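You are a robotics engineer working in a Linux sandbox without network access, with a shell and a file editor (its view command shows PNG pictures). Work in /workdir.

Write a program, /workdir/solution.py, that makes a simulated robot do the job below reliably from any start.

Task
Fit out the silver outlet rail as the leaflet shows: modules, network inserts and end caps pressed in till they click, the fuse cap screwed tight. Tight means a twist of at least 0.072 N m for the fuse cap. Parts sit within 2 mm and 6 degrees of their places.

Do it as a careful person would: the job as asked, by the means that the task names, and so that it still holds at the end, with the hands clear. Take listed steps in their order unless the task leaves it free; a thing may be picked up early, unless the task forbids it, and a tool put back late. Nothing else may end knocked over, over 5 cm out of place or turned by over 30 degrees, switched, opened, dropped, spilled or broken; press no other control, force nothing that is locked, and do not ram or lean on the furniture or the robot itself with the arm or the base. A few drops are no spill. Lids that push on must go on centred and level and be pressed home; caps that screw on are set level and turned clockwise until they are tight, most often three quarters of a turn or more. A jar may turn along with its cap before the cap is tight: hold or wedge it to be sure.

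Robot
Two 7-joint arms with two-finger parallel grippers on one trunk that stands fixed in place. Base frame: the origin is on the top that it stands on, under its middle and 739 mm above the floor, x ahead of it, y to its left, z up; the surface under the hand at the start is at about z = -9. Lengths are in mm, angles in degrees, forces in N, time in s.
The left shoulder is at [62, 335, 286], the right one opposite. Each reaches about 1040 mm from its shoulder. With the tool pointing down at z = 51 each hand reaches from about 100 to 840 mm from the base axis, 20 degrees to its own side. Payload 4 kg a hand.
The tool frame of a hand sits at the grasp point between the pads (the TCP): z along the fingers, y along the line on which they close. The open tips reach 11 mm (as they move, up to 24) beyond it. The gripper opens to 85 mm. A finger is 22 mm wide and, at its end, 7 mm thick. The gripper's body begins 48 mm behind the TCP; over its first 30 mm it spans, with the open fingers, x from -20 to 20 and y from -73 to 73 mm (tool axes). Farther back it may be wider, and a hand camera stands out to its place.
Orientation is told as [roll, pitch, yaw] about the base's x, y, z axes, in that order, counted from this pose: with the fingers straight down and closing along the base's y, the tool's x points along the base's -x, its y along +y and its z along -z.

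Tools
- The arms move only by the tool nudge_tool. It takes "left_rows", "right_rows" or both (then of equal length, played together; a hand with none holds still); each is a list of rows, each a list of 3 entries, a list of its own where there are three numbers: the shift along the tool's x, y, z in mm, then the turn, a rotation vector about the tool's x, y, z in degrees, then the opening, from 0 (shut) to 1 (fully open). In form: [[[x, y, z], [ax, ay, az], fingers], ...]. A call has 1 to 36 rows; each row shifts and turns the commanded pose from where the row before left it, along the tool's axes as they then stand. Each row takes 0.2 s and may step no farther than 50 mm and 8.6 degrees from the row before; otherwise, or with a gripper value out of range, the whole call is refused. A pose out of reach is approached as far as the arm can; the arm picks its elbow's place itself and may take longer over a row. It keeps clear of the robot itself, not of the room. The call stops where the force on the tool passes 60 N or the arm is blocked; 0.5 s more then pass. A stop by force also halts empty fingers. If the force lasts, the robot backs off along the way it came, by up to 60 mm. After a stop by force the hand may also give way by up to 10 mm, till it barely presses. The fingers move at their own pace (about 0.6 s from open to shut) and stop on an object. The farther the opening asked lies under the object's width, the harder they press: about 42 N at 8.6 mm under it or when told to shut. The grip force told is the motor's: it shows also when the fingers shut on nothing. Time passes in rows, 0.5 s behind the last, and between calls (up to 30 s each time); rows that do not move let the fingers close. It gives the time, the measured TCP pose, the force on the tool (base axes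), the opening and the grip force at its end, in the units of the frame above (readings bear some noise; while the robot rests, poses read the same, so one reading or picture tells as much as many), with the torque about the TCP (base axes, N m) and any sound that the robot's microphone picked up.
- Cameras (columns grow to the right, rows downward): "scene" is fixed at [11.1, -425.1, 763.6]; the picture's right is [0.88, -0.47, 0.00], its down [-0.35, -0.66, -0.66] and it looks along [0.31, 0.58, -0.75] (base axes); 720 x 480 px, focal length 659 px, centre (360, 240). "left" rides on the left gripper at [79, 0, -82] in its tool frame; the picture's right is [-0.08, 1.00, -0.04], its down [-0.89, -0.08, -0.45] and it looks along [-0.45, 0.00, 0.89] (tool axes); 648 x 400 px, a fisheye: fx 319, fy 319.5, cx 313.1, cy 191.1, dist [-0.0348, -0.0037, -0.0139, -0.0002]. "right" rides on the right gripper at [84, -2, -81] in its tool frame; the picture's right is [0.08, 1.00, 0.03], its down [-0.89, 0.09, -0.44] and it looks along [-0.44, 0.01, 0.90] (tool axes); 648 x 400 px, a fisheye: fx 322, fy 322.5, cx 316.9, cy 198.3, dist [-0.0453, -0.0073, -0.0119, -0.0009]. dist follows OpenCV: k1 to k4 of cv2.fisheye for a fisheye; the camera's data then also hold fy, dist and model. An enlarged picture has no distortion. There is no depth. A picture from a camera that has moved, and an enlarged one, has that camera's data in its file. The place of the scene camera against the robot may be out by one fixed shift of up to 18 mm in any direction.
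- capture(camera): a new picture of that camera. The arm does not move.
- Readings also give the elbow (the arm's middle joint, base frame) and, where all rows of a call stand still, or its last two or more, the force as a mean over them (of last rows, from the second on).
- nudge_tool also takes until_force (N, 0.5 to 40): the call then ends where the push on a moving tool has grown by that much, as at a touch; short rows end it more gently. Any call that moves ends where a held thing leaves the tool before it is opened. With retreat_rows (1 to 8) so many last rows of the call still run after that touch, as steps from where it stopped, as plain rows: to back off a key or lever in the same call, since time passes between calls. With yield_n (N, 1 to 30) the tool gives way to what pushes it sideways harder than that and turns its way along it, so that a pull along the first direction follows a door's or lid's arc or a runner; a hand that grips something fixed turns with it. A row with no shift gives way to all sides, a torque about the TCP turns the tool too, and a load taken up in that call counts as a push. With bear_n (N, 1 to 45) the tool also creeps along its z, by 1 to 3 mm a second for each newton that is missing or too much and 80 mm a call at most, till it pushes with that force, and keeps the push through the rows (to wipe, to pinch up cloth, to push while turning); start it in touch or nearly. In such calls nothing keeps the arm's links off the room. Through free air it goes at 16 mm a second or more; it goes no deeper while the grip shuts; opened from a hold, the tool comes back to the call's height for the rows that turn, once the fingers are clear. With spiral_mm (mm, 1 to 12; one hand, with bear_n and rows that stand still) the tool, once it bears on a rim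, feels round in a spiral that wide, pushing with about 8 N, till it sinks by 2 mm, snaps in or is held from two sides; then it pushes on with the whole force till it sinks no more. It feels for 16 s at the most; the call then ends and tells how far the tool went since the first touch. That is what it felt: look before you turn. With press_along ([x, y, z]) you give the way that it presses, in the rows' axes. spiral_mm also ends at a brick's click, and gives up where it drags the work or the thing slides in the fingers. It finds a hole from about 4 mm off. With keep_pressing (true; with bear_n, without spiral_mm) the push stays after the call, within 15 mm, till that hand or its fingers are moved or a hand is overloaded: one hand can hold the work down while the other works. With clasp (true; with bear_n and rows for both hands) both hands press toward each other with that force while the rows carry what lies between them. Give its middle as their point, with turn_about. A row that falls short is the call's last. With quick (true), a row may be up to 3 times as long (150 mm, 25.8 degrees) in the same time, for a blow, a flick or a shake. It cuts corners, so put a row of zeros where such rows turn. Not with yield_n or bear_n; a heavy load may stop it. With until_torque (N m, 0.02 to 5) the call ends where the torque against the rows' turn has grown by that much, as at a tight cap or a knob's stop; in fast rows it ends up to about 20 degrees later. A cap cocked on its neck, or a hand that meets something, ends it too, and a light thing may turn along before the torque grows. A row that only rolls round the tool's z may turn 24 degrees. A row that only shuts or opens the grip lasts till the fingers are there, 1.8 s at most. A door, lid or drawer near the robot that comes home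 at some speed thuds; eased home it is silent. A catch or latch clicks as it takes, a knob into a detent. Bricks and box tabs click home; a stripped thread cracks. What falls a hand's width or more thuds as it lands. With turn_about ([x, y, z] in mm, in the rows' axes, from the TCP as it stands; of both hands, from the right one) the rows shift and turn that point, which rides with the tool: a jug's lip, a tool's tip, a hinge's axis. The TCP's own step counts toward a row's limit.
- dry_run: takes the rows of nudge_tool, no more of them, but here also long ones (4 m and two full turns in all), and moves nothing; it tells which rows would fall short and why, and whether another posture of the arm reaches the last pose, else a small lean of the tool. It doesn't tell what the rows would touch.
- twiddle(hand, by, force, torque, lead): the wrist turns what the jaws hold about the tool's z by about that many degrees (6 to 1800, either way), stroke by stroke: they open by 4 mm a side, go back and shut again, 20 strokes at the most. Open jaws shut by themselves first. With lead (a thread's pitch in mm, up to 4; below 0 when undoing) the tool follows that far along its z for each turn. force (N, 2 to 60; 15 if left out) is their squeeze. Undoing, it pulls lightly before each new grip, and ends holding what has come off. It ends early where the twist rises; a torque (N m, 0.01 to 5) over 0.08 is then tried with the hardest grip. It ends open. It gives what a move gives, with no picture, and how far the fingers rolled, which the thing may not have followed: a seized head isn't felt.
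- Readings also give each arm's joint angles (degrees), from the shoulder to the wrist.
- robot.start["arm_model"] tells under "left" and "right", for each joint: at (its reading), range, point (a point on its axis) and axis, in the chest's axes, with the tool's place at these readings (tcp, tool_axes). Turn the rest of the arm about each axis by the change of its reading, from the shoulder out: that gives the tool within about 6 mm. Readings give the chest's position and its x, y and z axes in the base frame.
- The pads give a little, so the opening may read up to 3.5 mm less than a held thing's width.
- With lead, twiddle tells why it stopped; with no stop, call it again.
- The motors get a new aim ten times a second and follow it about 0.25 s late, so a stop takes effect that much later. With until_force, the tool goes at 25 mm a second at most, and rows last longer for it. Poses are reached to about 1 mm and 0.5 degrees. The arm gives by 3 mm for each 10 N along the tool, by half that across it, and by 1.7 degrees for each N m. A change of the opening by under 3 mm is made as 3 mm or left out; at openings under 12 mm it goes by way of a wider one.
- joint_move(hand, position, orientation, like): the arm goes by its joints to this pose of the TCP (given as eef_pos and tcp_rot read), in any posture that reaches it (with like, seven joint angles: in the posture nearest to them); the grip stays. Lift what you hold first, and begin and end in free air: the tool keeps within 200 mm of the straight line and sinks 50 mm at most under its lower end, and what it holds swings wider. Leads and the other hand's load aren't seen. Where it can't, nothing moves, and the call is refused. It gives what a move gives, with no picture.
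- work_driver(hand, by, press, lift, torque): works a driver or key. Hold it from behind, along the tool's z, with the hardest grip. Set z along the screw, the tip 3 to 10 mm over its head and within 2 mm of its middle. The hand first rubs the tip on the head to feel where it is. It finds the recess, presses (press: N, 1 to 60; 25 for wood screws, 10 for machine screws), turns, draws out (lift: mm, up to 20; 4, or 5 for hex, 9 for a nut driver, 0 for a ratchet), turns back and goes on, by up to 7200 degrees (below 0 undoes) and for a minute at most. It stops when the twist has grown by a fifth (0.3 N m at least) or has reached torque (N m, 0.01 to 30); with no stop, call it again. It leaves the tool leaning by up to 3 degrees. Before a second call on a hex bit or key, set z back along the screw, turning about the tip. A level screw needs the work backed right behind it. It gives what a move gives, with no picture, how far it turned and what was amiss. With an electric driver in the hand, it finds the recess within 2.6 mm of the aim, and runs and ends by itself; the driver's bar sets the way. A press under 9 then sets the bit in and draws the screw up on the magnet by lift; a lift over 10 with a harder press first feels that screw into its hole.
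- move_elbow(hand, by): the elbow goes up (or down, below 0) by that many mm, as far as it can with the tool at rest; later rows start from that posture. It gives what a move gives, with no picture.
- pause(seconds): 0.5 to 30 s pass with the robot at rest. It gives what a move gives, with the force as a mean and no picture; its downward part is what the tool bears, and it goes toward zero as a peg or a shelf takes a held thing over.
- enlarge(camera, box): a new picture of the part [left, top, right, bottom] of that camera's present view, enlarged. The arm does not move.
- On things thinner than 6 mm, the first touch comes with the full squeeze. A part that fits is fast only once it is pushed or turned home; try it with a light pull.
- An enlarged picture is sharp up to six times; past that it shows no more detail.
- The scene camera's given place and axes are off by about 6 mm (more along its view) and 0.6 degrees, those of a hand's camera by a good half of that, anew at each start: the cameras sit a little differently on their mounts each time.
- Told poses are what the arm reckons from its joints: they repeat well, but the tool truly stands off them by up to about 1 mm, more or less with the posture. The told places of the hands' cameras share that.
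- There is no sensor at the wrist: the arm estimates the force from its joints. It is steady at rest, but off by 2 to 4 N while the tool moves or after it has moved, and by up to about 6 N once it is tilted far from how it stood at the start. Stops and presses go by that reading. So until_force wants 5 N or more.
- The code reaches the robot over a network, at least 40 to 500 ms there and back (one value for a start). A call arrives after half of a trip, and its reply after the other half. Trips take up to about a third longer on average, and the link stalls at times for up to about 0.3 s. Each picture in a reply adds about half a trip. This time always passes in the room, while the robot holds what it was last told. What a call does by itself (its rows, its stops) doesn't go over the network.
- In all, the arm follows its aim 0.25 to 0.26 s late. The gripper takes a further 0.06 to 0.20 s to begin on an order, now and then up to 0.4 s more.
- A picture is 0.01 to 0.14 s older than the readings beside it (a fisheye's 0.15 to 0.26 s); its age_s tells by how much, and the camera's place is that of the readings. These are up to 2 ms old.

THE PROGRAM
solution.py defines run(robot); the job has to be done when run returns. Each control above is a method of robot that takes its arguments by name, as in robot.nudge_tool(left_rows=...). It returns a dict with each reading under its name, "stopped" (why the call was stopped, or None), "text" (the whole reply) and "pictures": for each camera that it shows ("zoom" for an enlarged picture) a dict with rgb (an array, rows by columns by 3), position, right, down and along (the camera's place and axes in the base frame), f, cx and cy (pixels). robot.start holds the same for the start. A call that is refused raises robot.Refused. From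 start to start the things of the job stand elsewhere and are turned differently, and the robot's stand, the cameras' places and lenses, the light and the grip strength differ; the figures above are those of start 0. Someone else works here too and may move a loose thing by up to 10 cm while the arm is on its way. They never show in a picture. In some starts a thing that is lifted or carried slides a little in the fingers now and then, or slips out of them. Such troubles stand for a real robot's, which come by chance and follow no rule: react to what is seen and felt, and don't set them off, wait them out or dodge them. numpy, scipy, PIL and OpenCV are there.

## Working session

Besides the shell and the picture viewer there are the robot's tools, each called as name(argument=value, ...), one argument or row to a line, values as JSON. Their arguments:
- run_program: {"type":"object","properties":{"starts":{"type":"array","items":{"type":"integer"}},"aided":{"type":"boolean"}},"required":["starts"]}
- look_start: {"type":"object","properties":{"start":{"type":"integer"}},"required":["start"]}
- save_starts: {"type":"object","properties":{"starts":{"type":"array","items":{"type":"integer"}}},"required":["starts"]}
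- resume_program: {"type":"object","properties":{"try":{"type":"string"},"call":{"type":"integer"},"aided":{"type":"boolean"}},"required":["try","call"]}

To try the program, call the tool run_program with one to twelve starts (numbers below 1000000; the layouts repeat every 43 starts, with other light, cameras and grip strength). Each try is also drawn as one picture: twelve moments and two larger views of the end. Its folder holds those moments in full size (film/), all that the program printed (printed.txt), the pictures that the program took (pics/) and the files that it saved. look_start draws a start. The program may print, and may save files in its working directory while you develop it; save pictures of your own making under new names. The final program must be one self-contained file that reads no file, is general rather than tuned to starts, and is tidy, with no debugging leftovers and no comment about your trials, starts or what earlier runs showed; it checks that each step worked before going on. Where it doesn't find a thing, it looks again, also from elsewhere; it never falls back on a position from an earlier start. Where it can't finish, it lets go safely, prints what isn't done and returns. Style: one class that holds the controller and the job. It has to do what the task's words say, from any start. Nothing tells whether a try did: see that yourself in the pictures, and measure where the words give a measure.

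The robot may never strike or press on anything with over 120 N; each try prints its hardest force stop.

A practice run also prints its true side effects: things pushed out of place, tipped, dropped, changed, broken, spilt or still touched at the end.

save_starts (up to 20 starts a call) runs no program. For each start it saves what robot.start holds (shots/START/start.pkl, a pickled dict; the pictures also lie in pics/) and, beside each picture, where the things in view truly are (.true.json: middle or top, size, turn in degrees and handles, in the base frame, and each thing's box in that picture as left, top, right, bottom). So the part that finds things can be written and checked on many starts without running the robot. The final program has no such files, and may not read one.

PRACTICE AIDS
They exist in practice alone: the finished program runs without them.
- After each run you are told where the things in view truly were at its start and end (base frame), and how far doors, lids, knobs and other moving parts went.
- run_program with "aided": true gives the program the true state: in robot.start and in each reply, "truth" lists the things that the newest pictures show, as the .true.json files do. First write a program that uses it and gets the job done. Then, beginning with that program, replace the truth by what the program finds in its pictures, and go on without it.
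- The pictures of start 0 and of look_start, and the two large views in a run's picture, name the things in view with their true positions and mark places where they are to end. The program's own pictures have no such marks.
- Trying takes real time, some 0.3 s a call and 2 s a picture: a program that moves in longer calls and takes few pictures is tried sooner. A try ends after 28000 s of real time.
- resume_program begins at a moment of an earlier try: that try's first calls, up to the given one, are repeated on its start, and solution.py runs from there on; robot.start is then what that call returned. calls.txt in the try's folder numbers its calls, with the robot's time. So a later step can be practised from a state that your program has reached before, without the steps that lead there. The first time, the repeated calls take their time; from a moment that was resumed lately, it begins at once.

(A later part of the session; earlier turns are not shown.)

```bash
cd /workdir && cat src/c_vision.py src/c_vision2.py
```

```text
# ---------------------------------------------------------------------------------------------
# Seeing: shapes are searched for by their edges, fitted to them, and judged by edges and colours.
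# ---------------------------------------------------------------------------------------------

def make_view(picture, camera=None, blind=()):
    """A picture with its camera's pose and the boxes that block its sight."""
    axes = Rotation.from_matrix(np.column_stack([picture[key] for key in ('right', 'down', 'along')]))
    told = frame(picture['position'], axes.as_matrix())
    return Record(rgb=picture['rgb'], camera=camera, told=told, pose=told, blind=list(blind), cache={}, grey=np.float32([80, 78, 70]),
                  focal=np.array([picture['f'], picture.get('fy', picture['f'])]),
                  centre=np.array([picture['cx'], picture['cy']]) - 0.5, bend=picture.get('dist'))


def project(view, points):
    local = within(view.pose, points)
    if view.bend is None:
        return view.centre + view.focal * local[..., :2] / np.maximum(local[..., 2:], 1.0)
    angle = np.arctan2(np.linalg.norm(local[..., :2], axis=-1, keepdims=True), local[..., 2:]).clip(0, 1.3)
    bent = angle * (1 + sum(k * angle ** (2 * i + 2) for i, k in enumerate(view.bend)))
    return view.centre + view.focal * unit(local[..., :2]) * bent


def in_sight(view, points, screens=()):
    """Which points lie in the picture with nothing known in front of them."""
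    pixels, eye = project(view, points), view.pose[:3, 3]
    seen = ((pixels > 3) & (pixels < np.array(view.rgb.shape[1::-1]) - 4)).all(1)
    seen &= unit(points - eye) @ view.pose[:3, 2] > 0.55
    return seen & ~hidden(view.blind, points, eye) & ~hidden(screens, points, eye, -0.3)


def values_at(image, pixels):
    """The image's values at a two-dimensional array of pixel places."""
    return cv2.remap(image, np.float32(pixels), None, cv2.INTER_LINEAR, borderMode=cv2.BORDER_REPLICATE)


def sample(view, blur, pixels):
    """Values of the blurred picture in logarithmic brightness, so that edges count alike in light and shade."""
    level = max(0, round(2 * np.log2(blur / 0.8)))
    stride = 2 ** max(0, (level - 1) // 2)
    if level not in view.cache:
        blurred = cv2.GaussianBlur(np.float32(view.rgb), (0, 0), 0.8 * 2 ** (level / 2))[::stride, ::stride]
        view.cache[level] = np.uint16(np.log(blurred + 40) * 10000)
    return values_at(view.cache[level], pixels / stride) * np.float32(1e-4)


def facing_edges(shape, eye):
    """Which of a shape's edge points an eye (in the shape's frame) can see."""
    marks = (shape.normals[:, 0] == shape.normals[:, 1]).all(1, keepdims=True)
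    front = np.einsum('ijk,ik->ij', shape.normals, unit(eye - shape.points)) > np.where(marks, 0.25, 0.02)
    seen = np.where(shape.smooth, front[:, 0] != front[:, 1], front.any(1))
    return seen & ~hidden(shape.cores, shape.points, eye, -0.4)


def find_edges(shape, pose, view, reach, screens=()):
    """Looks across each visible edge of a shape, up to reach mm, for the edge in the picture.

    Gives the points, the directions in space in which they were tested, how far along these the
    picture's edges lie, how clear those are (0 to 1) and what length each point stands for.
    """
    eye = view.pose[:3, 3]
    points = apply(pose, shape.points)
    seen = facing_edges(shape, within(pose, eye)) & in_sight(view, points, screens)
    if seen.sum() < 4:
        return None
    points, tangents = points[seen], shape.tangents[seen] @ pose[:3, :3].T
    across = np.cross(unit(points - eye), tangents)
    lengths = shape.lengths[seen] * np.linalg.norm(across, axis=1)
    across, normals = unit(across), shape.normals[seen] @ pose[:3, :3].T
    outward = normals.sum(1)
    creases = (np.einsum('ijk,ik->ij', normals, eye - points) > 0).all(1, keepdims=True)
    bulge = np.where(creases, unit(outward), across * np.sign((across * outward).sum(1, keepdims=True)))
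    points = points + shape.radii[seen, None] * (bulge - outward)
    pixels = project(view, points)
    per_mm, along = project(view, points + across) - pixels, project(view, points + tangents) - pixels
    zoom = float(np.median(np.linalg.norm(per_mm, axis=1)))
    step = max(reach / 10, 0.5 / zoom)
    count = int(np.ceil(reach / step)) + 2
    offsets = np.arange(-count, count + 1) * step
    blur = max(0.8, 0.8 * step * zoom)
    line = pixels[:, None] + per_mm[:, None] * offsets[:, None]
    strips = [sample(view, blur, line + along[:, None] * aside) for aside in (-1, -0.5, 0, 0.5, 1)]
    profile = np.mean(strips, 0)
    change = profile[:, 2:] - profile[:, :-2]
    rising = (shape.bright[seen] @ pose[:3, :3].T * across).sum(1, keepdims=True)
    slope = np.linalg.norm(change, axis=2) / (2 * step * zoom) * (rising * change.sum(2) >= 0)
    skew = np.linalg.norm(strips[3] - strips[1], axis=2)[:, 1:-1]
    strength = slope * np.hypot(blur, 0.9) * 2.5
    peaks = (slope[:, 1:-1] >= slope[:, :-2]) & (slope[:, 1:-1] > slope[:, 2:])
    clear = np.maximum(strength - skew, 0)[:, 1:-1]
    clear = peaks * clear ** 2 / (clear ** 2 + 0.1 ** 2)
    best = (clear * np.exp(-(offsets[2:-2] / reach) ** 2)).argmax(1)
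    rows = np.arange(len(points))
    before, at, after = (slope[rows, best + i] for i in range(3))
    gaps = offsets[best + 2] + step * np.clip(0.5 * (after - before) / (2 * at - before - after + 1e-9), -1, 1)
    return Record(points=points, across=across, gaps=gaps, clear=clear[rows, best], lengths=lengths,
                  zoom=zoom, seen=seen)


def solve_robustly(blocks, founds, tolerance, spread, drift):
    """The step that best closes the found gaps, outliers aside; each unknown's spread draws it back."""
    step = np.zeros(len(spread))
    if not blocks:
        return step
    matrix, gaps = np.vstack(blocks), np.concatenate([found.gaps for found in founds])
    weights = np.concatenate([found.clear * found.lengths for found in founds])
    stiffness = 1 / np.square(spread)
    for width in (3, 2, 1, 1):
        trust = weights / (1 + ((gaps - matrix @ step) / (tolerance * width)) ** 2) ** 2 / (3 * tolerance) ** 2
        step = np.linalg.solve((matrix.T * trust) @ matrix + np.diag(stiffness),
                               (matrix.T * trust) @ gaps - stiffness * drift)
    return step


def motion_rows(found, pivot, axes=np.eye(3)):
    """How the found gaps close with a shift (mm) and a turn (degrees) about a pivot."""
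    return np.hstack([found.across @ axes, np.radians(np.cross(found.points - pivot, found.across)) @ axes])


def moved(pose, step, pivot):
    spin = turn(step[3:6])
    return frame(pivot + step[:3] + spin @ (pose[:3, 3] - pivot), spin @ pose[:3, :3])


def fit_pose(shape, pose, views, reaches, spread, axes=np.eye(3), screens=()):
    """Draws a shape onto the pictures' edges, and judges it there.

    spread tells how far it may well be off along and about the given axes. Each camera may be
    a little off too.
    """
    size = 6 + 3 * len(views)
    spread = np.concatenate([spread, np.full(size - 6, 0.3 if len(views) > 1 else 0.001)])
    drift, basis = np.zeros(size), np.kron(np.eye(2), axes)
    slack = drift[6:].reshape(-1, 3)
    for reach in reaches:
        pivot = apply(pose, shape.middle)
        blocks, founds = [], []
        for i, view in enumerate(views):
            found = find_edges(shape, shifted(pose, slack[i]), view, reach, screens)
            if found:
                block = np.zeros((len(found.gaps), size))
                block[:, :6] = motion_rows(found, pivot, axes)
                block[:, 6 + 3 * i:9 + 3 * i] = found.across
                blocks.append(block)
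                founds.append(found)
        step = solve_robustly(blocks, founds, reach / 3, spread, drift)
        drift += step
        pose = moved(pose, basis @ step[:6], pivot)
    eased = [Record(**{**vars(view), 'pose': shifted(view.pose, -shift)}) for view, shift in zip(views, slack)]
    return judge(shape, pose, eased, screens, reaches[-1])


def calibrate(shape, pose, scale, views, reaches, doubt):
    """Fits a level shape's pose and size together with how each camera sits off its told place.

    doubt is how many mm the shape's height may be off. Corrects the views' poses, and gives the
    shape's pose, its size and the cameras' corrections.
    """
    mounts = {view.camera: inverse(view.told) @ view.pose for view in views}
    columns = {camera: slice(7 + 6 * i, 13 + 6 * i) for i, camera in enumerate(mounts)}
    first = 7 + 6 * len(mounts)
    spread = np.array([30, 30, doubt, 0.03, 0.03, 3, 0.05] + [3, 3, 5, 0.4, 0.4, 0.4] * len(mounts)
                      + [0.3] * 3 * len(views))
    drift = np.zeros(len(spread))
    slack = drift[first:].reshape(-1, 3)
    for camera, mount in mounts.items():
        drift[columns[camera]] = *mount[:3, 3], *turn_of(mount[:3, :3])
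    for reach in reaches:
        blocks, founds = [], []
        for i, view in enumerate(views):
            found = find_edges(scaled(shape, scale), shifted(pose, slack[i]), view, reach)
            if found:
                block = np.zeros((len(found.gaps), len(spread)))
                block[:, :6] = motion_rows(found, pose[:3, 3])
                block[:, 6] = ((found.points - pose[:3, 3]) * found.across).sum(1)
                block[:, columns[view.camera]] = -motion_rows(found, view.pose[:3, 3], view.pose[:3, :3])
                block[:, first + 3 * i:first + 3 * i + 3] = found.across
                blocks.append(block)
                founds.append(found)
        step = solve_robustly(blocks, founds, reach / 3, spread, drift)
        drift += step
        pose, scale = moved(pose, step, pose[:3, 3]), scale * (1 + step[6])
        for camera, column in columns.items():
            mounts[camera] = mounts[camera] @ frame(step[column][:3], turn(step[column][3:]))
        for view in views:
            view.pose = view.told @ mounts[view.camera]
    return pose, scale, mounts


def edge_match(shape, pose, views, tolerance, screens=()):
    """The length of a shape's edges that the pictures bear out, and the length that they ought to show."""
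    shown, due = 0.0, 0.0
    for view in views:
        found = find_edges(shape, pose, view, 2 * tolerance, screens)
        if found:
            shown += found.lengths @ (found.clear * np.exp(-(found.gaps / tolerance) ** 2))
            due += found.lengths.sum()
    return shown, due


def colour_scores(view, samples, shade=0.0):
    """How well samples of a smoothed picture match each colour, measured against the board's grey."""
    red, green, blue = np.moveaxis(np.maximum(np.exp(samples) - 40, 0) / view.grey, -1, 0)
    warm, fresh, peak = red - (green + blue) / 2, 0.866 * (green - blue), np.maximum(np.maximum(red, green), blue)
    hue, brightness = np.degrees(np.arctan2(fresh, warm)), np.log(peak + 0.1) + shade
    vivid = np.clip(np.hypot(warm, fresh) / (peak + 0.15) * 7 - 0.8, 0, 1)
    scores = [vivid * np.exp(-np.square(((hue - middle + 180) % 360 - 180) / width)) for middle, width in HUES.values()]
    return scores + [(1 - vivid) * np.exp(-np.square((brightness - brightness.clip(*span)) / 0.25))
                     for span in SHADES.values()]


def colour_match(shape, pose, views, screens=()):
    """The area of a shape's faces that shows in the right colour, and the area that ought to."""
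    shown, due = 0.0, 0.0
    points, normals = apply(pose, shape.spots), shape.facing @ pose[:3, :3].T
    for view in views:
        eye = view.pose[:3, 3]
        areas = shape.patch * (normals * unit(eye - points)).sum(1)
        seen = (areas > 0.15 * shape.patch) & in_sight(view, points, screens)
        seen &= ~hidden(shape.cores, shape.spots, within(pose, eye), -0.4)
        if seen.any():
            samples = sample(view, 0.8, project(view, points[seen])[None])[0]
            scores = np.array(colour_scores(view, samples, 0.55 * (1 - normals[seen, 2].clip(0, 1))))
            shown += areas[seen] @ scores[shape.colours[seen], np.arange(seen.sum())]
            due += areas[seen].sum()
    return shown, due


def judge(shape, pose, views, screens=(), tolerance=1.0):
    """A pose with the shares of its edges and colours that the pictures bear out, and its weight of evidence."""
    edges, edges_due = edge_match(shape, pose, views, tolerance, screens)
    faces, faces_due = colour_match(shape, pose, views, screens)
    edge_share, colour_share = edges / (edges_due + 10), faces / (faces_due + 10)
    return Record(pose=pose, edges=edge_share, colours=colour_share, credible=edge_share > 0.45 and colour_share > 0.5,
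                  weight=edges - 0.4 * edges_due + 0.15 * (faces - 0.7 * faces_due))
def make_area(views, corners, margin, cell, known=()):
    """A grid over the bench that spans some points, for a search in what the views show beside known boxes."""
    low, high = np.min(corners, 0)[:2] - margin, np.max(corners, 0)[:2] + margin
    grid = np.stack(np.meshgrid(*(np.arange(a, b, cell) for a, b in zip(low, high)), [0.0], indexing='ij'), -1)
    masks = [np.ones(view.rgb.shape[:2], np.float32) for view in views]
    for (view, mask), (middle, half) in itertools.product(zip(views, masks), known):
        outline = apply(middle, CORNERS * (half + 1.5))
        if within(view.pose, outline)[:, 2].min() > 10:
            cv2.fillConvexPoly(mask, cv2.convexHull(np.int32(project(view, outline))), 0)
    return Record(views=views, masks=masks, grid=np.float32(grid[:, :, 0]), cell=cell, layers={})


def evidence(area, height):
    """Maps of the area at a height: what speaks for an edge in each of eight directions, and for each colour."""
    level = round(height / (2 * area.cell))
    if level not in area.layers:
        points = area.grid + Z * level * 2 * area.cell
        coarse = points[2::5, 2::5]
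        maps = np.zeros((8 + len(COLOURS), *points.shape[:2]), np.float32)
        cover = np.full(points.shape[:2], 0.4, np.float32)
        for view, mask in zip(area.views, area.masks):
            seen = in_sight(view, coarse.reshape(-1, 3)).reshape(coarse.shape[:2])
            if seen.any():
                distance = np.median(np.linalg.norm(coarse[seen] - view.pose[:3, 3], axis=1))
                seen = cv2.resize(np.float32(seen), points.shape[1::-1])
                rows, columns = (slice(indices.min(), indices.max() + 1) for indices in np.nonzero(seen))
                pixels = project(view, points[rows, columns])
                flat = sample(view, 0.6 * area.cell * view.focal[0] / distance, pixels)
                seen = seen[rows, columns] * values_at(mask, pixels)
                maps[:, rows, columns] += seen * np.array(edge_maps(flat) + colour_scores(view, flat))
                cover[rows, columns] += seen
        area.layers[level] = np.int8(100 * maps / cover)
    return area.layers[level]


def edge_maps(image):
    along_x, along_y = cv2.Sobel(image, -1, 0, 1) / 3, cv2.Sobel(image, -1, 1, 0) / 3
    xx, yy, xy = ((a * b) @ np.ones(3, np.float32) for a, b in ((along_x, along_x), (along_y, along_y), (along_x, along_y)))
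    squares = [np.maximum(float(np.cos(angle)) * (yy - xx) - float(np.sin(angle)) * 2 * xy - (xx + yy) / 2, 0)
               for angle in np.arange(8) * np.pi / 4]
    return [square / (square + 0.1 ** 2) - 0.25 for square in squares]


def search(shape, poses, area, colour_share, count=1, detail=40):
    """Slides a shape over an area in each of some poses. Gives the best places as (score, pose)."""
    rim = int(max(np.abs(apply(pose, shape.corners)[:, :2]).max() for pose in poses) / area.cell) + 1
    places = area.grid[rim:-rim, rim:-rim]
    rows, columns = places.shape[:2]
    best, which = np.full((rows, columns), -9, np.float32), np.zeros((rows, columns), int)

    def mean_map(points, channels, most):
        total = np.zeros(best.shape, np.int16)
        chosen = np.linspace(0, len(points) - 1, most).astype(int)
        for point, channel in zip(points[chosen], channels[chosen]):
            i, j = rim + round(point[0] / area.cell), rim + round(point[1] / area.cell)
            total += evidence(area, point[2])[channel, i:i + rows, j:j + columns]
        return total / np.float32(100 * most)

    for index, pose in enumerate(poses):
        above, tangents = within(pose, Z * 1e5), shape.tangents @ pose[:3, :3].T
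        edges = facing_edges(shape, above) & (np.abs(tangents[:, 2]) < 0.9)
        directions = np.round(np.arctan2(tangents[:, 1], tangents[:, 0]) * 8 / np.pi).astype(int) % 8
        score = mean_map(apply(pose, shape.points[edges]), directions[edges], detail)
        if colour_share:
            spots = (shape.facing @ pose[2, :3] > 0.5) & ~hidden(shape.cores, shape.spots, above, -0.4)
            score += colour_share * mean_map(apply(pose, shape.spots[spots]), 8 + shape.colours[spots], detail // 2)
        which[score > best] = index
        best = np.maximum(best, score)
    peaks = sorted(zip(*np.nonzero(best >= cv2.dilate(best, np.ones((9, 9))))), key=lambda at: -best[at])
    return [(float(best[at]), shifted(poses[which[at]], places[at])) for at in peaks[:count]]


def board_guesses(view):
    """Poses and sizes that the board may have, by one picture of the whole bench."""
    shape, area = board_shape(), make_area([view], [[180, -300], [440, 240]], 330, 4)
    poses = [yawed(yaw) for yaw in np.arange(-130, -49, 2)]
    found = [(score, pose, scale) for scale in np.arange(0.9, 1.11, 0.02)
             for score, pose in search(scaled(shape, scale), poses, area, 0, 3, 130)]
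    guesses = []
    for _, pose, scale in sorted(found, key=lambda guess: -guess[0]):
        if all(apart(pose, other)[0] > 20 for other, _ in guesses):
            guesses.append((pose, scale))
    return guesses[:5]


def find_board(views, guesses):
    """Fits each guess. Gives how well the best one shows (0 to 1), its pose, its size and the cameras' corrections."""
    shape, results = board_shape(), []
    for pose, scale in guesses:
        copies = [Record(**vars(view)) for view in views]
        pose, scale, mounts = calibrate(shape, pose, scale, copies, [16, 14, 12, 9, 7, 5, 4, 3], 5)
        shown, due = edge_match(scaled(shape, scale), pose, copies, 2)
        results.append((shown / (due + 500), pose, scale, mounts))
    return max(results, key=lambda result: result[0])


def find_leaflet(views, board, known):
    """The leaflet that leans behind the board: how well it shows (0 to 1) and its pose."""
    shape, results = leaflet_shape(), []
    area = make_area(views, apply(board, [[x, y, 0] for x in (-160, 160) for y in (130, 250)]), 230, 3, known)
    area.grid[..., 2] = board[2, 3] - 3
    poses = [frame(axes=board[:3, :3] @ turn(Z * yaw) @ turn(X * 58)) for yaw in np.arange(-12, 12.1, 1.5)]
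    for _, pose in search(shape, poses, area, 0, 8, 130):
        pose = fit_pose(shape, pose, views, [8, 6, 4, 3, 2, 2], [8, 8, 2, 2, 0.2, 2], board[:3, :3], known).pose
        shown, due = edge_match(shape, pose, views, 1.5, known)
        results.append((shown / (due + 300), pose))
    return max(results, key=lambda result: result[0])


def read_order(view, leaflet):
    """How plainly the leaflet's view from above reads (0 to 1), and the modules that it shows in the bays."""
    def samples(points):
        return sample(view, 1.2, project(view, apply(leaflet, PLAN_ON_LEAFLET + points * PLAN_SCALE)))

    kinds, readings = [*PITCHES, 'white'], []
    paper = np.median(samples(np.linspace([-150, -50, 0], [150, -50, 0])[None]), (0, 1))
    lit = Record(grey=(np.exp(paper) - 40) / 2.3)
    fields = np.array([[[x + dx, y, 0] for dx in (-7, 0, 7) for y in (-21, -18, 18, 21)]
                       for x in [x for x, _ in BAYS] + list(TONGUES)])
    misfit = np.array([[PITCHES[kind] != pitch for kind in kinds] for _, pitch in BAYS])
    for shift in itertools.product(range(-36, 37, 3), (-4, 0, 4), [0]):
        scores = np.mean(colour_scores(lit, samples(fields + shift)), 2).T
        table = scores[:len(BAYS), [COLOURS.index(kind) for kind in kinds]] - 9 * misfit
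        bays, chosen = linear_sum_assignment(table, maximize=True)
        clarity = np.mean([*table[bays, chosen], *scores[len(BAYS):, COLOURS.index('blue')]])
        readings.append((clarity, [kinds[index] for index in chosen]))
    return max(readings)


def lying_poses(shape):
    """Groups of the poses in which a part can lie on level ground."""
    sweeps = (90, 360, 0, 90) if shape.round else (180, 360, 360, 180)
    return [[yawed(yaw) @ rest for yaw in range(first, first + 90, 10)]
            for rest, sweep in zip(resting_poses(shape), sweeps) for first in range(0, sweep, 90)]


def tumbled_poses(shape):
    """Groups of the poses in which a part can end up when it falls on other things."""
    turns = [turn(Z * yaw) @ turn(Y * tilt) @ turn(Z * spin) for tilt in range(0, 181, 30)
             for yaw in np.linspace(0, 360, 1 + int(15 * np.sin(np.radians(tilt))), endpoint=False)
             for spin in ([0] if shape.round else range(0, 180, 18))]
    return [[frame(Z * height, axes) @ frame(-shape.middle) for axes in turns[first::3]]
            for height in range(12, 70, 11) for first in range(3)]


def sightings(shape, groups, views, area, others):
    """The ways in which a part may well lie in an area, clear of other things' boxes, the likeliest first."""
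    def is_clear(pose):
        return np.mean(distance_to(others, apply(pose, 0.6 * shape.spots + 0.4 * shape.middle)) < 0) < 0.5

    def fitted(pose):
        middle = apply(pose, shape.middle)
        return fit_pose(shape, pose, [view for view in views if in_sight(view, middle[None])[0]],
                        [5, 4, 3, 2, 1.5, 1], [4, 4, 4, 8, 8, 10],
                        screens=[other for other in others if distance_to([other], middle) < 80])

    def ranked(found):
        return sorted((sighting for sighting in found if sighting.credible and is_clear(sighting.pose)),
                      key=lambda sighting: -sighting.weight)

    guesses, tried = [], []
    for poses in groups:
        guesses += [guess for guess in search(shape, poses, area, 0.5, 12) if is_clear(guess[1])][:4]
    guesses.sort(key=lambda guess: -guess[0])
    for score, pose in guesses:
        crowd = sum(differing(shape, pose, other)[0] < 20 for other in tried)
        if score > max(0.25, guesses[0][0] - 0.25) and len(tried) < 24 and crowd < max(8, len(groups) - 4):
            tried.append(pose)
    found = ranked(map(fitted, tried))
    return ranked(found + [fitted(pose) for best in found[:1] for pose in look_alikes(shape, best.pose)])


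def likeliest(shape, pose, fitted, doubt, ways=4):
    """The fit of a part's pose, unless that of a look-alike has more weight, by more than the doubt."""
    alikes = look_alikes(shape, pose)[:ways]
    fits = [fitted(alike) for alike in alikes]
    best = max(range(len(fits)), key=lambda index: fits[index].weight)
    if best:
        fits[0] = max(fits[0], fitted(fits[best].pose @ inverse(alikes[best]) @ pose), key=lambda fit: fit.weight)
    return fits[best if fits[best].weight > fits[0].weight + doubt else 0]
```

```bash
cd /workdir && cat src/d_arm.py src/e_room.py src/f_holds.py src/o_planning.py
```

```text
# ---------------------------------------------------------------------------------------------
# The arms. Joint angles come as rows of seven, many postures at a time.
# ---------------------------------------------------------------------------------------------

MIRROR = {'left': np.array([1, 1, 1]), 'right': np.array([1, -1, 1])}
OTHER = {'left': 'right', 'right': 'left'}
SENSES = {'left': np.array([-1, 1, 1, 1, 1, 1, 1]), 'right': np.array([1, 1, -1, 1, -1, 1, -1])}
JOINT_RANGE = np.array([175, 126, 175, 145, 175, 117, 175])
JOINT_COST = np.array([1, 1, 1, 1, 0.6, 0.6, 0.2])
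JOINT_RESERVE = np.array([7, 7, 7, 3, 7, 5, 7])
SHOULDER = np.array([60.0, 330.0, 285.8])
UPPER_ARM, FOREARM, HAND, ELBOW_RADIUS = 420.8, 314.3, 309.5, 68.0
LINKS = [(Z, [0, 5.4, 0]), (Y, [0, 6.4, UPPER_ARM / 2]), (Z, [0, -6.4, UPPER_ARM / 2]), (Y, [0, -6.4, FOREARM]),
         (Z, [0, 0, 0]), (Y, [0, 0, 0]), (Z, [0, 0, HAND])]
HALF_TURN = np.diag([-1.0, -1.0, 1.0])
WIDEST = 85.0
GIVE = np.array([0.15, 0.15, 0.3])
FORESIGHT = np.array([15, 0, 4, 4, 4, 0])
AHEAD = box([60, -1000, -100], [1000, 1000, 520])


def tip_reach(opening):
    """How far the fingertips stand out beyond the TCP."""
    return np.sqrt(57.5 ** 2 - (opening / 2 - 5.7) ** 2) - 33


def gripper_boxes(opening):
    """A hand in its tool frame: the two pads, the fingers behind them, the body and the camera."""
    tip, half = tip_reach(opening), opening / 2
    fingers = [(11, half, half + 7.5, tip, tip - 38), (14, half - 2, half + 24, tip - 33, tip - 48),
               (20, half - 12, half + 33, tip - 44, -92)]
    return [box([-x, side * inner, front], [x, side * outer, back])
            for x, inner, outer, front, back in fingers for side in (-1, 1)] + [
        box([-30, -38, -62], [30, 38, -100]), box([-38, -38, -100], [38, 38, -300]),
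        box([-56, -15, -85], [-32, 15, -123]), box([60, -24, -76], [105, 24, -122]),
        box([38, -47, -143], [82, 47, -167])]


def spins(axis, angles):
    cross, angles = np.cross(np.eye(3), axis), np.radians(angles)[:, None, None]
    return np.eye(3) + np.sin(angles) * cross + (1 - np.cos(angles)) * (cross @ cross)


def arm_chain(hand, joints):
    """For each posture, the joints' places and axes and the tool's pose."""
    place, axes = np.tile(SHOULDER * MIRROR[hand], (len(joints), 1)), np.eye(3)
    pivots, hinges = [], []
    for (axis, link), angles in zip(LINKS, (joints * SENSES[hand]).T):
        axes = axes @ spins(axis, angles)
        pivots.append(place)
        hinges.append(axes @ axis)
        place = place + axes @ (link * MIRROR[hand])
    tools = np.tile(np.eye(4), (len(joints), 1, 1))
    tools[:, :3, :3], tools[:, :3, 3] = axes @ HALF_TURN, place
    return np.stack(pivots, 1), np.stack(hinges, 1) * SENSES[hand][:, None], tools


def follow(hand, joints, pose):
    """The postures that reach a nearby pose with the least joint motion, and which of them do."""
    for _ in range(3):
        pivots, hinges, tools = arm_chain(hand, joints)
        miss = np.hstack([(pose - tools)[:, :3, 3] / 300,
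                          Rotation.from_matrix(pose[:3, :3] @ tools[:, :3, :3].swapaxes(1, 2)).as_rotvec()])
        rates = np.concatenate([np.cross(hinges, tools[:, None, :3, 3] - pivots) / 300, hinges], 2)
        step = rates @ np.linalg.solve(rates.swapaxes(1, 2) @ rates + 1e-4 * np.eye(6), miss[..., None])
        joints = joints + np.degrees(step[..., 0]).clip(-25, 25)
    return joints, np.abs(miss).max(1) < 0.005


def postures_for(hand, pose):
    """Postures that about reach a pose, with the elbow all around its circle."""
    wrist = pose[:3, 3] - HAND * pose[:3, 2] - SHOULDER * MIRROR[hand]
    span = np.linalg.norm(wrist)
    if not 245 < span < 715:
        return np.zeros((0, 7))
    bend = np.degrees(np.arccos((span ** 2 - UPPER_ARM ** 2 - FOREARM ** 2) / (2 * UPPER_ARM * FOREARM)))
    rise = np.degrees(np.arccos((span ** 2 + UPPER_ARM ** 2 - FOREARM ** 2) / (2 * UPPER_ARM * span)))
    aim = turn(Z * np.degrees(np.arctan2(wrist[1], wrist[0]))) @ turn(Y * angle_between(Z, wrist))
    upper = aim @ spins(Z, np.arange(-105, 106, 10)) @ turn(Y * -rise)
    rest = (upper @ turn(Y * bend)).swapaxes(1, 2) @ pose[:3, :3] @ HALF_TURN

    def both_ways(matrices):
        angles = Rotation.from_matrix(matrices).as_euler('ZYZ', degrees=True)
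        return angles, (angles * [1, -1, 1] + [360, 180, 360]) % 360 - 180

    return np.vstack([np.column_stack([shoulder, np.full(len(upper), bend), hand_end])
                      for shoulder in both_ways(upper) for hand_end in both_ways(rest)]) * SENSES[hand]


def leeway(hand, joints, obstacles, carried, fence=AHEAD):
    """For each posture, what there is to spare: around the arm, around the hand, in the joints, in the
    arm's stretch, in the tool's lean and inside the box that the tool is to stay in.

    carried is the boxes that ride with the tool. The figures are scaled to be about as worrying
    as so many mm at the elbow.
    """
    pivots, hinges, tools = arm_chain(hand, joints)
    shoulder, elbow, wrist, tip = pivots[:, 1], pivots[:, 3], pivots[:, 4], tools[:, :3, 3]
    balls = [(elbow, ELBOW_RADIUS), (elbow - 35 * MIRROR[hand][1] * hinges[:, 3], ELBOW_RADIUS), (wrist, 72)]
    balls += [(shoulder + (elbow - shoulder) * share, 68) for share in (0.4, 0.55, 0.7, 0.85)]
    balls += [(elbow + (wrist - elbow) * share, 64) for share in (0.2, 0.35, 0.5, 0.65, 0.8)]
    balls += [(wrist + (tip - wrist) * share, 62 - 40 * share) for share in (0.2, 0.4, 0.6)]
    corners = np.vstack([apply(middle, CORNERS * half) for middle, half in carried])
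    corners = corners @ tools[:, :3, :3].swapaxes(1, 2) + tip[:, None]
    centres, radii = zip(*balls)
    return np.column_stack([(distance_to(obstacles, np.stack(centres, 1)) - radii).min(1),
                            8 * (distance_to(obstacles, corners).min(1) + 3),
                            3 * (JOINT_RANGE - JOINT_RESERVE - np.abs(joints)).min(1), 3 * (joints[:, 3] - 25),
                            300 * (-tools[:, 2, 2] - 0.4), -3 * distance_to([fence], tip)])


def elbow_range(hand, joints, obstacles):
    """A test of which postures an arm can get to from this one, since the shelf may pen its elbow in."""
    cells = np.mgrid[-180:181:3, -180:181:3].reshape(2, -1).T
    elbows = arm_chain(hand, np.pad(cells, [(0, 0), (0, 5)]))[0][:, 3]
    free = distance_to(obstacles, elbows) > ELBOW_RADIUS + 14
    free &= (np.abs(cells) < (JOINT_RANGE - JOINT_RESERVE)[:2]).all(1)
    labels = cv2.connectedComponents(np.uint8(free).reshape(121, 121), connectivity=4)[1]
    pen = labels == labels.flat[np.argmin(np.linalg.norm(cells - joints[:2], axis=1) + 1000 * ~free)]
    pen, bent_back = cv2.dilate(np.uint8(pen), np.ones((3, 3))) > 0, not pen[:, 60:].any()

    def attainable(postures):
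        inside = pen[tuple(np.round(postures[:, :2] / 3 + 60).astype(int).T)]
        return inside & (postures[:, 2] * joints[2] > 0) if bent_back else inside

    return attainable


def track(hand, joints, poses, gauge):
    """Of postures about at the first pose, those that can go on through the rest, and the room that they leave."""
    starts, room = None, np.full(len(joints), 1e3)
    for pose in [poses[0]] + [step for a, b in itertools.pairwise(poses) for step in poses_between(a, b, 60, 13)]:
        if len(joints) == 0:
            return joints, room
        joints, reached = follow(hand, joints, pose)
        spare = gauge(joints)
        good = reached & (spare >= 0).all(1)
        starts, joints = (joints if starts is None else starts)[good], joints[good]
        room = np.minimum(room, spare[:, 0])[good]
    return starts, room


def arm_boxes(hand, joints, opening):
    """The boxes that an arm fills in one posture."""
    pivots, _, tools = arm_chain(hand, joints[None])
    boxes = placed(gripper_boxes(opening), tools[0])
    for start, end, radius in ((pivots[0, 1], pivots[0, 3], 55), (pivots[0, 3], pivots[0, 4], 48)):
        boxes.append(box([-radius] * 3, [radius, radius, np.linalg.norm(end - start) + radius],
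                         frame(start, align(Z, end - start))))
    return boxes


def find_way(start, goals, is_free, random, rounds):
    """Postures with free straight lines between them, from start to one of the goals, or None.

    Where no single line does, two trees of postures grow toward each other.
    """
    def open_line(a, b):
        line = np.linspace(a, b, int(np.abs(a - b).max() / 2.5) + 2)
        return is_free(line[::6]).all() and is_free(line).all()

    def branch(tree, index):
        return [] if index < 0 else branch(tree, tree.parents[index]) + [tree.nodes[index]]

    def straightened(way):
        if len(way) < 3:
            return way
        ahead = next(index for index in range(len(way) - 1, 0, -1) if index == 1 or open_line(way[0], way[index]))
        return way[:1] + straightened(way[ahead:])

    for goal in goals:
        if open_line(start, goal):
            return [start, goal]
    trees = [Record(nodes=nodes, parents=[-1] * len(nodes)) for nodes in (start[None], goals)]
    for tree, other in [trees, trees[::-1]] * rounds:
        aims = np.vstack([random.choice(other.nodes, 10), random.uniform(-JOINT_RANGE, JOINT_RANGE, (20, 7))])
        aims[:, 3] = np.abs(aims[:, 3])
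        nearest = cdist(aims * JOINT_COST, tree.nodes * JOINT_COST).argmin(1)
        lines = np.linspace(tree.nodes[nearest], tree.nodes[nearest] + 36 * unit(aims - tree.nodes[nearest]), 8)[1:]
        grown = is_free(lines.reshape(-1, 7)).reshape(7, -1).all(0)
        if grown.any():
            spans = cdist(lines[-1, grown] * JOINT_COST, other.nodes * JOINT_COST)
            ours, theirs = np.add(np.unravel_index(spans.argmin(), spans.shape), [len(tree.nodes), 0])
            tree.nodes, tree.parents = np.vstack([tree.nodes, lines[-1, grown]]), [*tree.parents, *nearest[grown]]
            if open_line(tree.nodes[ours], other.nodes[theirs]):
                way = branch(tree, ours) + branch(other, theirs)[::-1]
                return straightened(way if tree is trees[0] else way[::-1])
    return None

def fixtures(bench):
    """The bench, its walls, its shelf and brackets, the shirt beside the board, and the robot's stand.

    The bench's frame lies on its top, under the board's middle.
    """
    spans = [([-1500, -1200, -200], [900, 400, 0]), ([-1500, -41, 705], [900, 400, 800]),
             ([690, -900, 0], [900, 900, 1200]), ([-1500, 395, 0], [900, 600, 1200]),
             ([315, -160, 0], [580, 170, 28]), ([342, -150, 0], [570, 150, 95]), ([365, -120, 0], [560, 140, 145])]
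    slope = bench @ frame([0, 20, 705], turn(X * -26))
    brackets = [box([x - 35, 0, 0], [x + 35, 460, 150], slope) for x in (-520, 520)]
    stand = [box([-500, -30, 0], [25, 30, 950]), box([0, -58, 0], [98, 58, 130]), box([0, -50, 770], [120, 50, 950])]
    stand += [box((SHOULDER - [50, 50, 290]) * side, (SHOULDER + [50, 50, 15]) * side) for side in MIRROR.values()]
    return [box(low, high, bench) for low, high in spans] + brackets + stand

# ---------------------------------------------------------------------------------------------
# Holds. A hold is a pair of a part's faces and the tool's axes in the part's frame.
# ---------------------------------------------------------------------------------------------

PAD_WIDTH, LEAST_GAP, LETTING_GO, TIGHT = 22.0, 1.3, 6.0, 0.1
LIMITS = np.array([6.5, 9.0, 20.0])
LEANS = (0, 10, 20, 30, 35, 40, 45, 50, 55, 60, 70, 80)


def holds_of(kind, shape):
    """The holds that a part offers. The switch is never taken by its rocker."""
    blocks = [(middle[:3, 3], half) for middle, half in shape.boxes if half[2] > 4]
    if shape.round:
        faces = [(blocks[1][0], blocks[1][1] * [0.45, 1, 1], 1)]
    else:
        faces = [(centre, half, axis) for centre, half in blocks for axis in (0, 1)]
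    if kind != 'black':
        faces.append((shape.middle, np.append(blocks[0][1][:2], shape.middle[2]), 2))
    holds = []
    for (centre, half, axis), spin, quarter, lean, sense in itertools.product(
            faces, range(0, 180, 30) if shape.round else [0], range(0, 360, 90), LEANS, (-1, 1)):
        closing = np.eye(3)[axis]
        along = turn(closing * (quarter + lean)) @ np.roll(closing, 1)
        axes = turn(Z * spin) @ np.column_stack([np.cross(sense * closing, along), sense * closing, along])
        holds.append(Record(face=frame(centre, turn(Z * spin)), extent=half * (1 - closing), width=2 * half[axis],
                            axes=axes, wider=[other for other in shape.boxes if other[1][axis] > half[axis] + 0.5],
                            places=None))
    return holds


def spread_out(hold):
    """Works out where the TCP may be in a hold, how much of the part the pads then touch, and how poor that is."""
    def lattice(margin):
        counts = (hold.extent > 0) * np.round((hold.extent + margin) / 1.5)
        return apply(hold.face, 1.5 * np.mgrid[tuple(slice(-count, count + 1) for count in counts)].reshape(3, -1).T)

    if hold.places is None:
        aside, _, along = hold.axes.T
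        face, tips = lattice(-0.75), lattice(5)
        tips = tips[(np.abs((tips - hold.face[:3, 3]) @ aside) < 16) & (tips @ along < (face @ along).min() + 30)]
        touching = np.abs(face @ aside - (tips @ aside)[:, None]) < PAD_WIDTH / 2
        touching = touching * np.clip(((tips @ along)[:, None] - face @ along) / 1.5 + 0.5, 0, 1)
        areas, places = touching.sum(1) * 1.5 ** 2, tips - along * tip_reach(hold.width)
        good = areas > 50
        if hold.wider:
            good &= least_gaps(placed(gripper_boxes(hold.width), frame(axes=hold.axes)), hold.wider, places) > 2
        hold.places, hold.areas = places[good], areas[good]
        hold.levers = np.linalg.norm((touching[good] @ face[:, :2]), axis=1) / touching[good].sum(1)
        hold.costs = 150 / hold.areas + 0.08 * hold.levers + 0.02 * np.abs((tips[good] - hold.face[:3, 3]) @ aside)
    return len(hold.places) > 0


def lean_cost(axes):
    """How awkward it is to work with the tool's axes so; a camera that hangs low sees poorly."""
    lean = angle_between(axes[:, 2], -Z)
    return np.inf if lean > 63 or abs(axes[2, 1]) > 0.4 else lean / 90 + (lean / 70) ** 3 + max(0.0, -axes[2, 0]) / 3


def way_up(tool):
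    """The upward direction in which open fingers pass a part's sides."""
    return unit(Z - tool[2, 1] * tool[:3, 1])


def descent(tool, height=40.0):
    return [shifted(tool, way_up(tool) * height), tool]


def approach(tool):
    """The poses by which a hand comes down to a part. From the first, its camera sees past the fingers."""
    above, tool = descent(tool)
    return [shifted(above, -70 * max(0.0, tool[2, 0]) * unit(tool[:3, 2] * [1, 1, 0])), above, tool]


def room_for(tool, shifts, openings, things):
    """For each shift of a tool's pose, the hand's least gap from things as it comes down to there."""
    hand = [(middle, half + (2.5 if index > 1 else 0)) for opening in openings
            for index, (middle, half) in enumerate(gripper_boxes(opening))]
    return np.min([least_gaps(placed(hand, tool), things, shifts + way_up(tool) * lift) for lift in (0, 12)], 0)


def tightness(gaps):
    return np.where(gaps < LEAST_GAP, np.inf, 2 / np.clip(gaps, LEAST_GAP, 4) - 0.5)
    # ----- Planning -----

    def pick_costs(self, part, start, hold):
        """For each place of a hold, what it costs to take a part that lies so, and the opening to come with."""
        key = start.tobytes(), id(hold)
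        if key not in self.memo:
            tool, shifts = start @ frame(axes=hold.axes), hold.places @ start[:3, :3].T
            things, extras = self.things(part) + self.room, np.array([15, 9, 5.5])
            costs = np.array([tightness(room_for(tool, shifts, [hold.width, hold.width + extra], things)) + 8 / extra
                              for extra in extras])
            self.memo[key] = hold.costs + costs.min(0), hold.width + extras[costs.argmin(0)]
        return self.memo[key]

    def leave_costs(self, part, end, hold, seat):
        """For each place of a hold, what it costs to leave a part so, and whether the hold can press it home."""
        tool, shifts = end @ frame(axes=hold.axes), hold.places @ end[:3, :3].T
        things, openings = self.things(part) + self.room, [hold.width - 2, hold.width + LETTING_GO]
        home = tightness(room_for(tool, shifts, openings, things))
        if not seat:
            return home, np.zeros(len(home), bool)
        firm = (hold.levers < 2.5) & (hold.areas > (0 if part.shape.round else 120)) & (tool[2, 2] < -0.98)
        home = np.where(firm, home, np.inf)
        short = 1 + tightness(room_for(tool, shifts + Z * (seat.stand - 1.5), openings, things))
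        return np.minimum(home, short) + 6 * max(0.0, -tool[2, 0] - 0.55), home < short

    def reaches(self, hand, axes, point):
        """Whether an arm can come down to about a point with the tool's axes so."""
        key = hand, np.int32(np.round(axes * 20)).tobytes(), np.int32(point).tobytes()
        if key not in self.memo:
            tool = frame(point + 10 * Z - 28 * axes[:, 2], axes)
            self.memo[key] = len(self.postures(hand, descent(tool, 55), gripper_boxes(20))) > 0
        return self.memo[key]

    def rehearse(self, part, start, plan):
        """Adds to a plan the poses that its arm has to be ready for, and the cost of the arm's trouble."""
        take, leave, bare = start @ plan.grip, plan.end @ plan.grip, gripper_boxes(plan.opening)
        coming = [self.raised(pose, bare) for pose in approach(take)[:2]] + [take]
        going = self.route(take, descent(leave)[0], bare + placed(part.shape.boxes, inverse(plan.grip))) + [leave]
        plan.poses = coming + going
        joints = self.postures(plan.hand, plan.poses, bare)
        if len(joints) > 1:
            plan.cost += self.strain(plan.hand, joints[0]) + 2 / len(joints) + len(going) / 40
            return
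        plan.poses = coming
        joints, later = (self.postures(plan.hand, poses, bare) for poses in (coming, going[-2:]))
        trouble = self.strain(plan.hand, joints)[:, None] + cdist(joints * JOINT_COST, later * JOINT_COST) / 100
        plan.cost += 1 + trouble.min(initial=np.inf) + sum(1.5 / max(len(some), 1) for some in (joints, later))

    def plan_carry(self, part, start, ends, seat, limit):
        """The best way to take a part from one pose to one of some others, if any costs less than a limit."""
        options = [(lean_cost(start[:3, :3] @ hold.axes), hold) for hold in part.holds]
        options = [(cost + lean_cost(end[:3, :3] @ hold.axes), hold, end)
                   for cost, hold in options if cost < np.inf for end in ends]
        best = None
        for cost, hold, end in sorted((option for option in options if option[0] < limit),
                                      key=lambda option: option[0] + apart(start, option[2])[1] / 400):
            if cost + 1.5 > limit or not spread_out(hold):
                continue
            taking, openings = self.pick_costs(part, start, hold)
            hands = [hand for hand in self.hands() if cost + taking.min() + 0.5 < limit and all(
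                self.reaches(hand, pose[:3, :3] @ hold.axes, apply(pose, part.shape.middle)) for pose in (start, end))]
            if not hands:
                continue
            leaving, presses = self.leave_costs(part, end, hold, seat)
            index = np.argmin(taking + leaving)
            for hand in hands:
                misgivings = sum(0.7 * (hand == failed.hand) + (hold is failed.hold) for failed in part.failures)
                plan = Record(cost=cost + taking[index] + leaving[index] + 0.4 * (hand in self.parked) + misgivings,
                              hand=hand, hold=hold, grip=frame(hold.places[index], hold.axes), opening=openings[index],
                              end=end, seat=seat, presses=presses[index])
                if plan.cost + 0.5 < limit:
                    self.rehearse(part, start, plan)
                    if plan.cost < limit:
                        best, limit = plan, plan.cost - 0.25
        return best

    def free_spots(self, part, toward):
        """Places where a part could be set down, on level ground in the open, best on the board and near a point."""
        inner, outer = ([box([-270 - rim, -130 - rim, -9], [270 + rim, 130 + rim, 9])] for rim in (-38, 45))
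        grid = np.mgrid[-420:301:15, -240:181:15, 0:1].reshape(3, -1).T
        points = apply(self.board, grid[(distance_to(inner, grid) < 0) | (distance_to(outer, grid) > 0)] * self.scale)
        points[:, 2] = self.ground(points)
        openness = distance_to(self.things(part)[1:] + self.room[1:] + self.shunned, points + Z * 8)
        merit = np.minimum(openness, 100) - np.linalg.norm(points - toward, axis=1) / 6 + 4 * points[:, 2]
        spots = []
        for index in np.argsort(-merit):
            if openness[index] > part.shape.radius + 14 and points[index, 0] > 130 and all(
                    np.linalg.norm(points[index] - spot) > 90 for spot in spots):
                spots.append(points[index])
        return spots[:6]

    def plan_gain(self, part, start, seat, spots, limit):
        """A way to take a part to its seat, or else to set it down a quarter turn nearer to upright."""
        plan = self.plan_carry(part, start, equivalents(part.shape, self.rail @ frame(seat.place)), seat, limit)
        for spot in spots if quarters_off(start) else ():
            ends = [end for rest in rests_at(part.shape, spot, quarters_off(start) - 1) for end in rest]
            plan = plan or self.plan_carry(part, start, ends, None, limit)
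        return plan

    def plan_shift(self, part, seat, spots, limit):
        """A way to set a part down as it lies but in the open, where it can be got on with if it has a seat."""
        for spot in spots:
            rests = rests_at(part.shape, spot, quarters_off(part.pose))
            for ends in sorted(rests, key=lambda ends: min(apart(end, part.pose)[1] for end in ends)):
                plan = self.plan_carry(part, part.pose, ends, None, limit)
                if plan and (not seat or self.plan_gain(part, plan.end, seat, [spot], limit - 0.5)):
                    return plan
        return None

    def next_carry(self, part, seat):
        """What to carry next, and how: the part toward its seat, the part to a better place, or a neighbour away.

        Several easy carries are better than one awkward one.
        """
        self.memo = {}
        spots = self.free_spots(part, (part.pose[:3, 3] + apply(self.rail, seat.place)) / 2)
        for limit in LIMITS + part.shifts + 0.5 * len(part.failures):
            plan = self.plan_gain(part, part.pose, seat, spots, limit)
            if plan:
                return part, plan
            plan = self.plan_shift(part, seat, spots, limit)
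            if plan:
                part.shifts += 1
                return part, plan
        loose = [other for other in self.parts if other.known and not other.seat and other is not part]
        for other in sorted(loose, key=lambda other: apart(other.pose, part.pose)[0]):
            if apart(other.pose, part.pose)[0] < 100:
                away = [spot for spot in self.free_spots(other, self.board[:3, 3])
                        if np.linalg.norm(spot - part.pose[:3, 3]) > 110]
                plan = self.plan_shift(other, None, away, LIMITS[-1])
                if plan:
                    return other, plan
        part.known = False
        raise Setback('no hand can take it')
```

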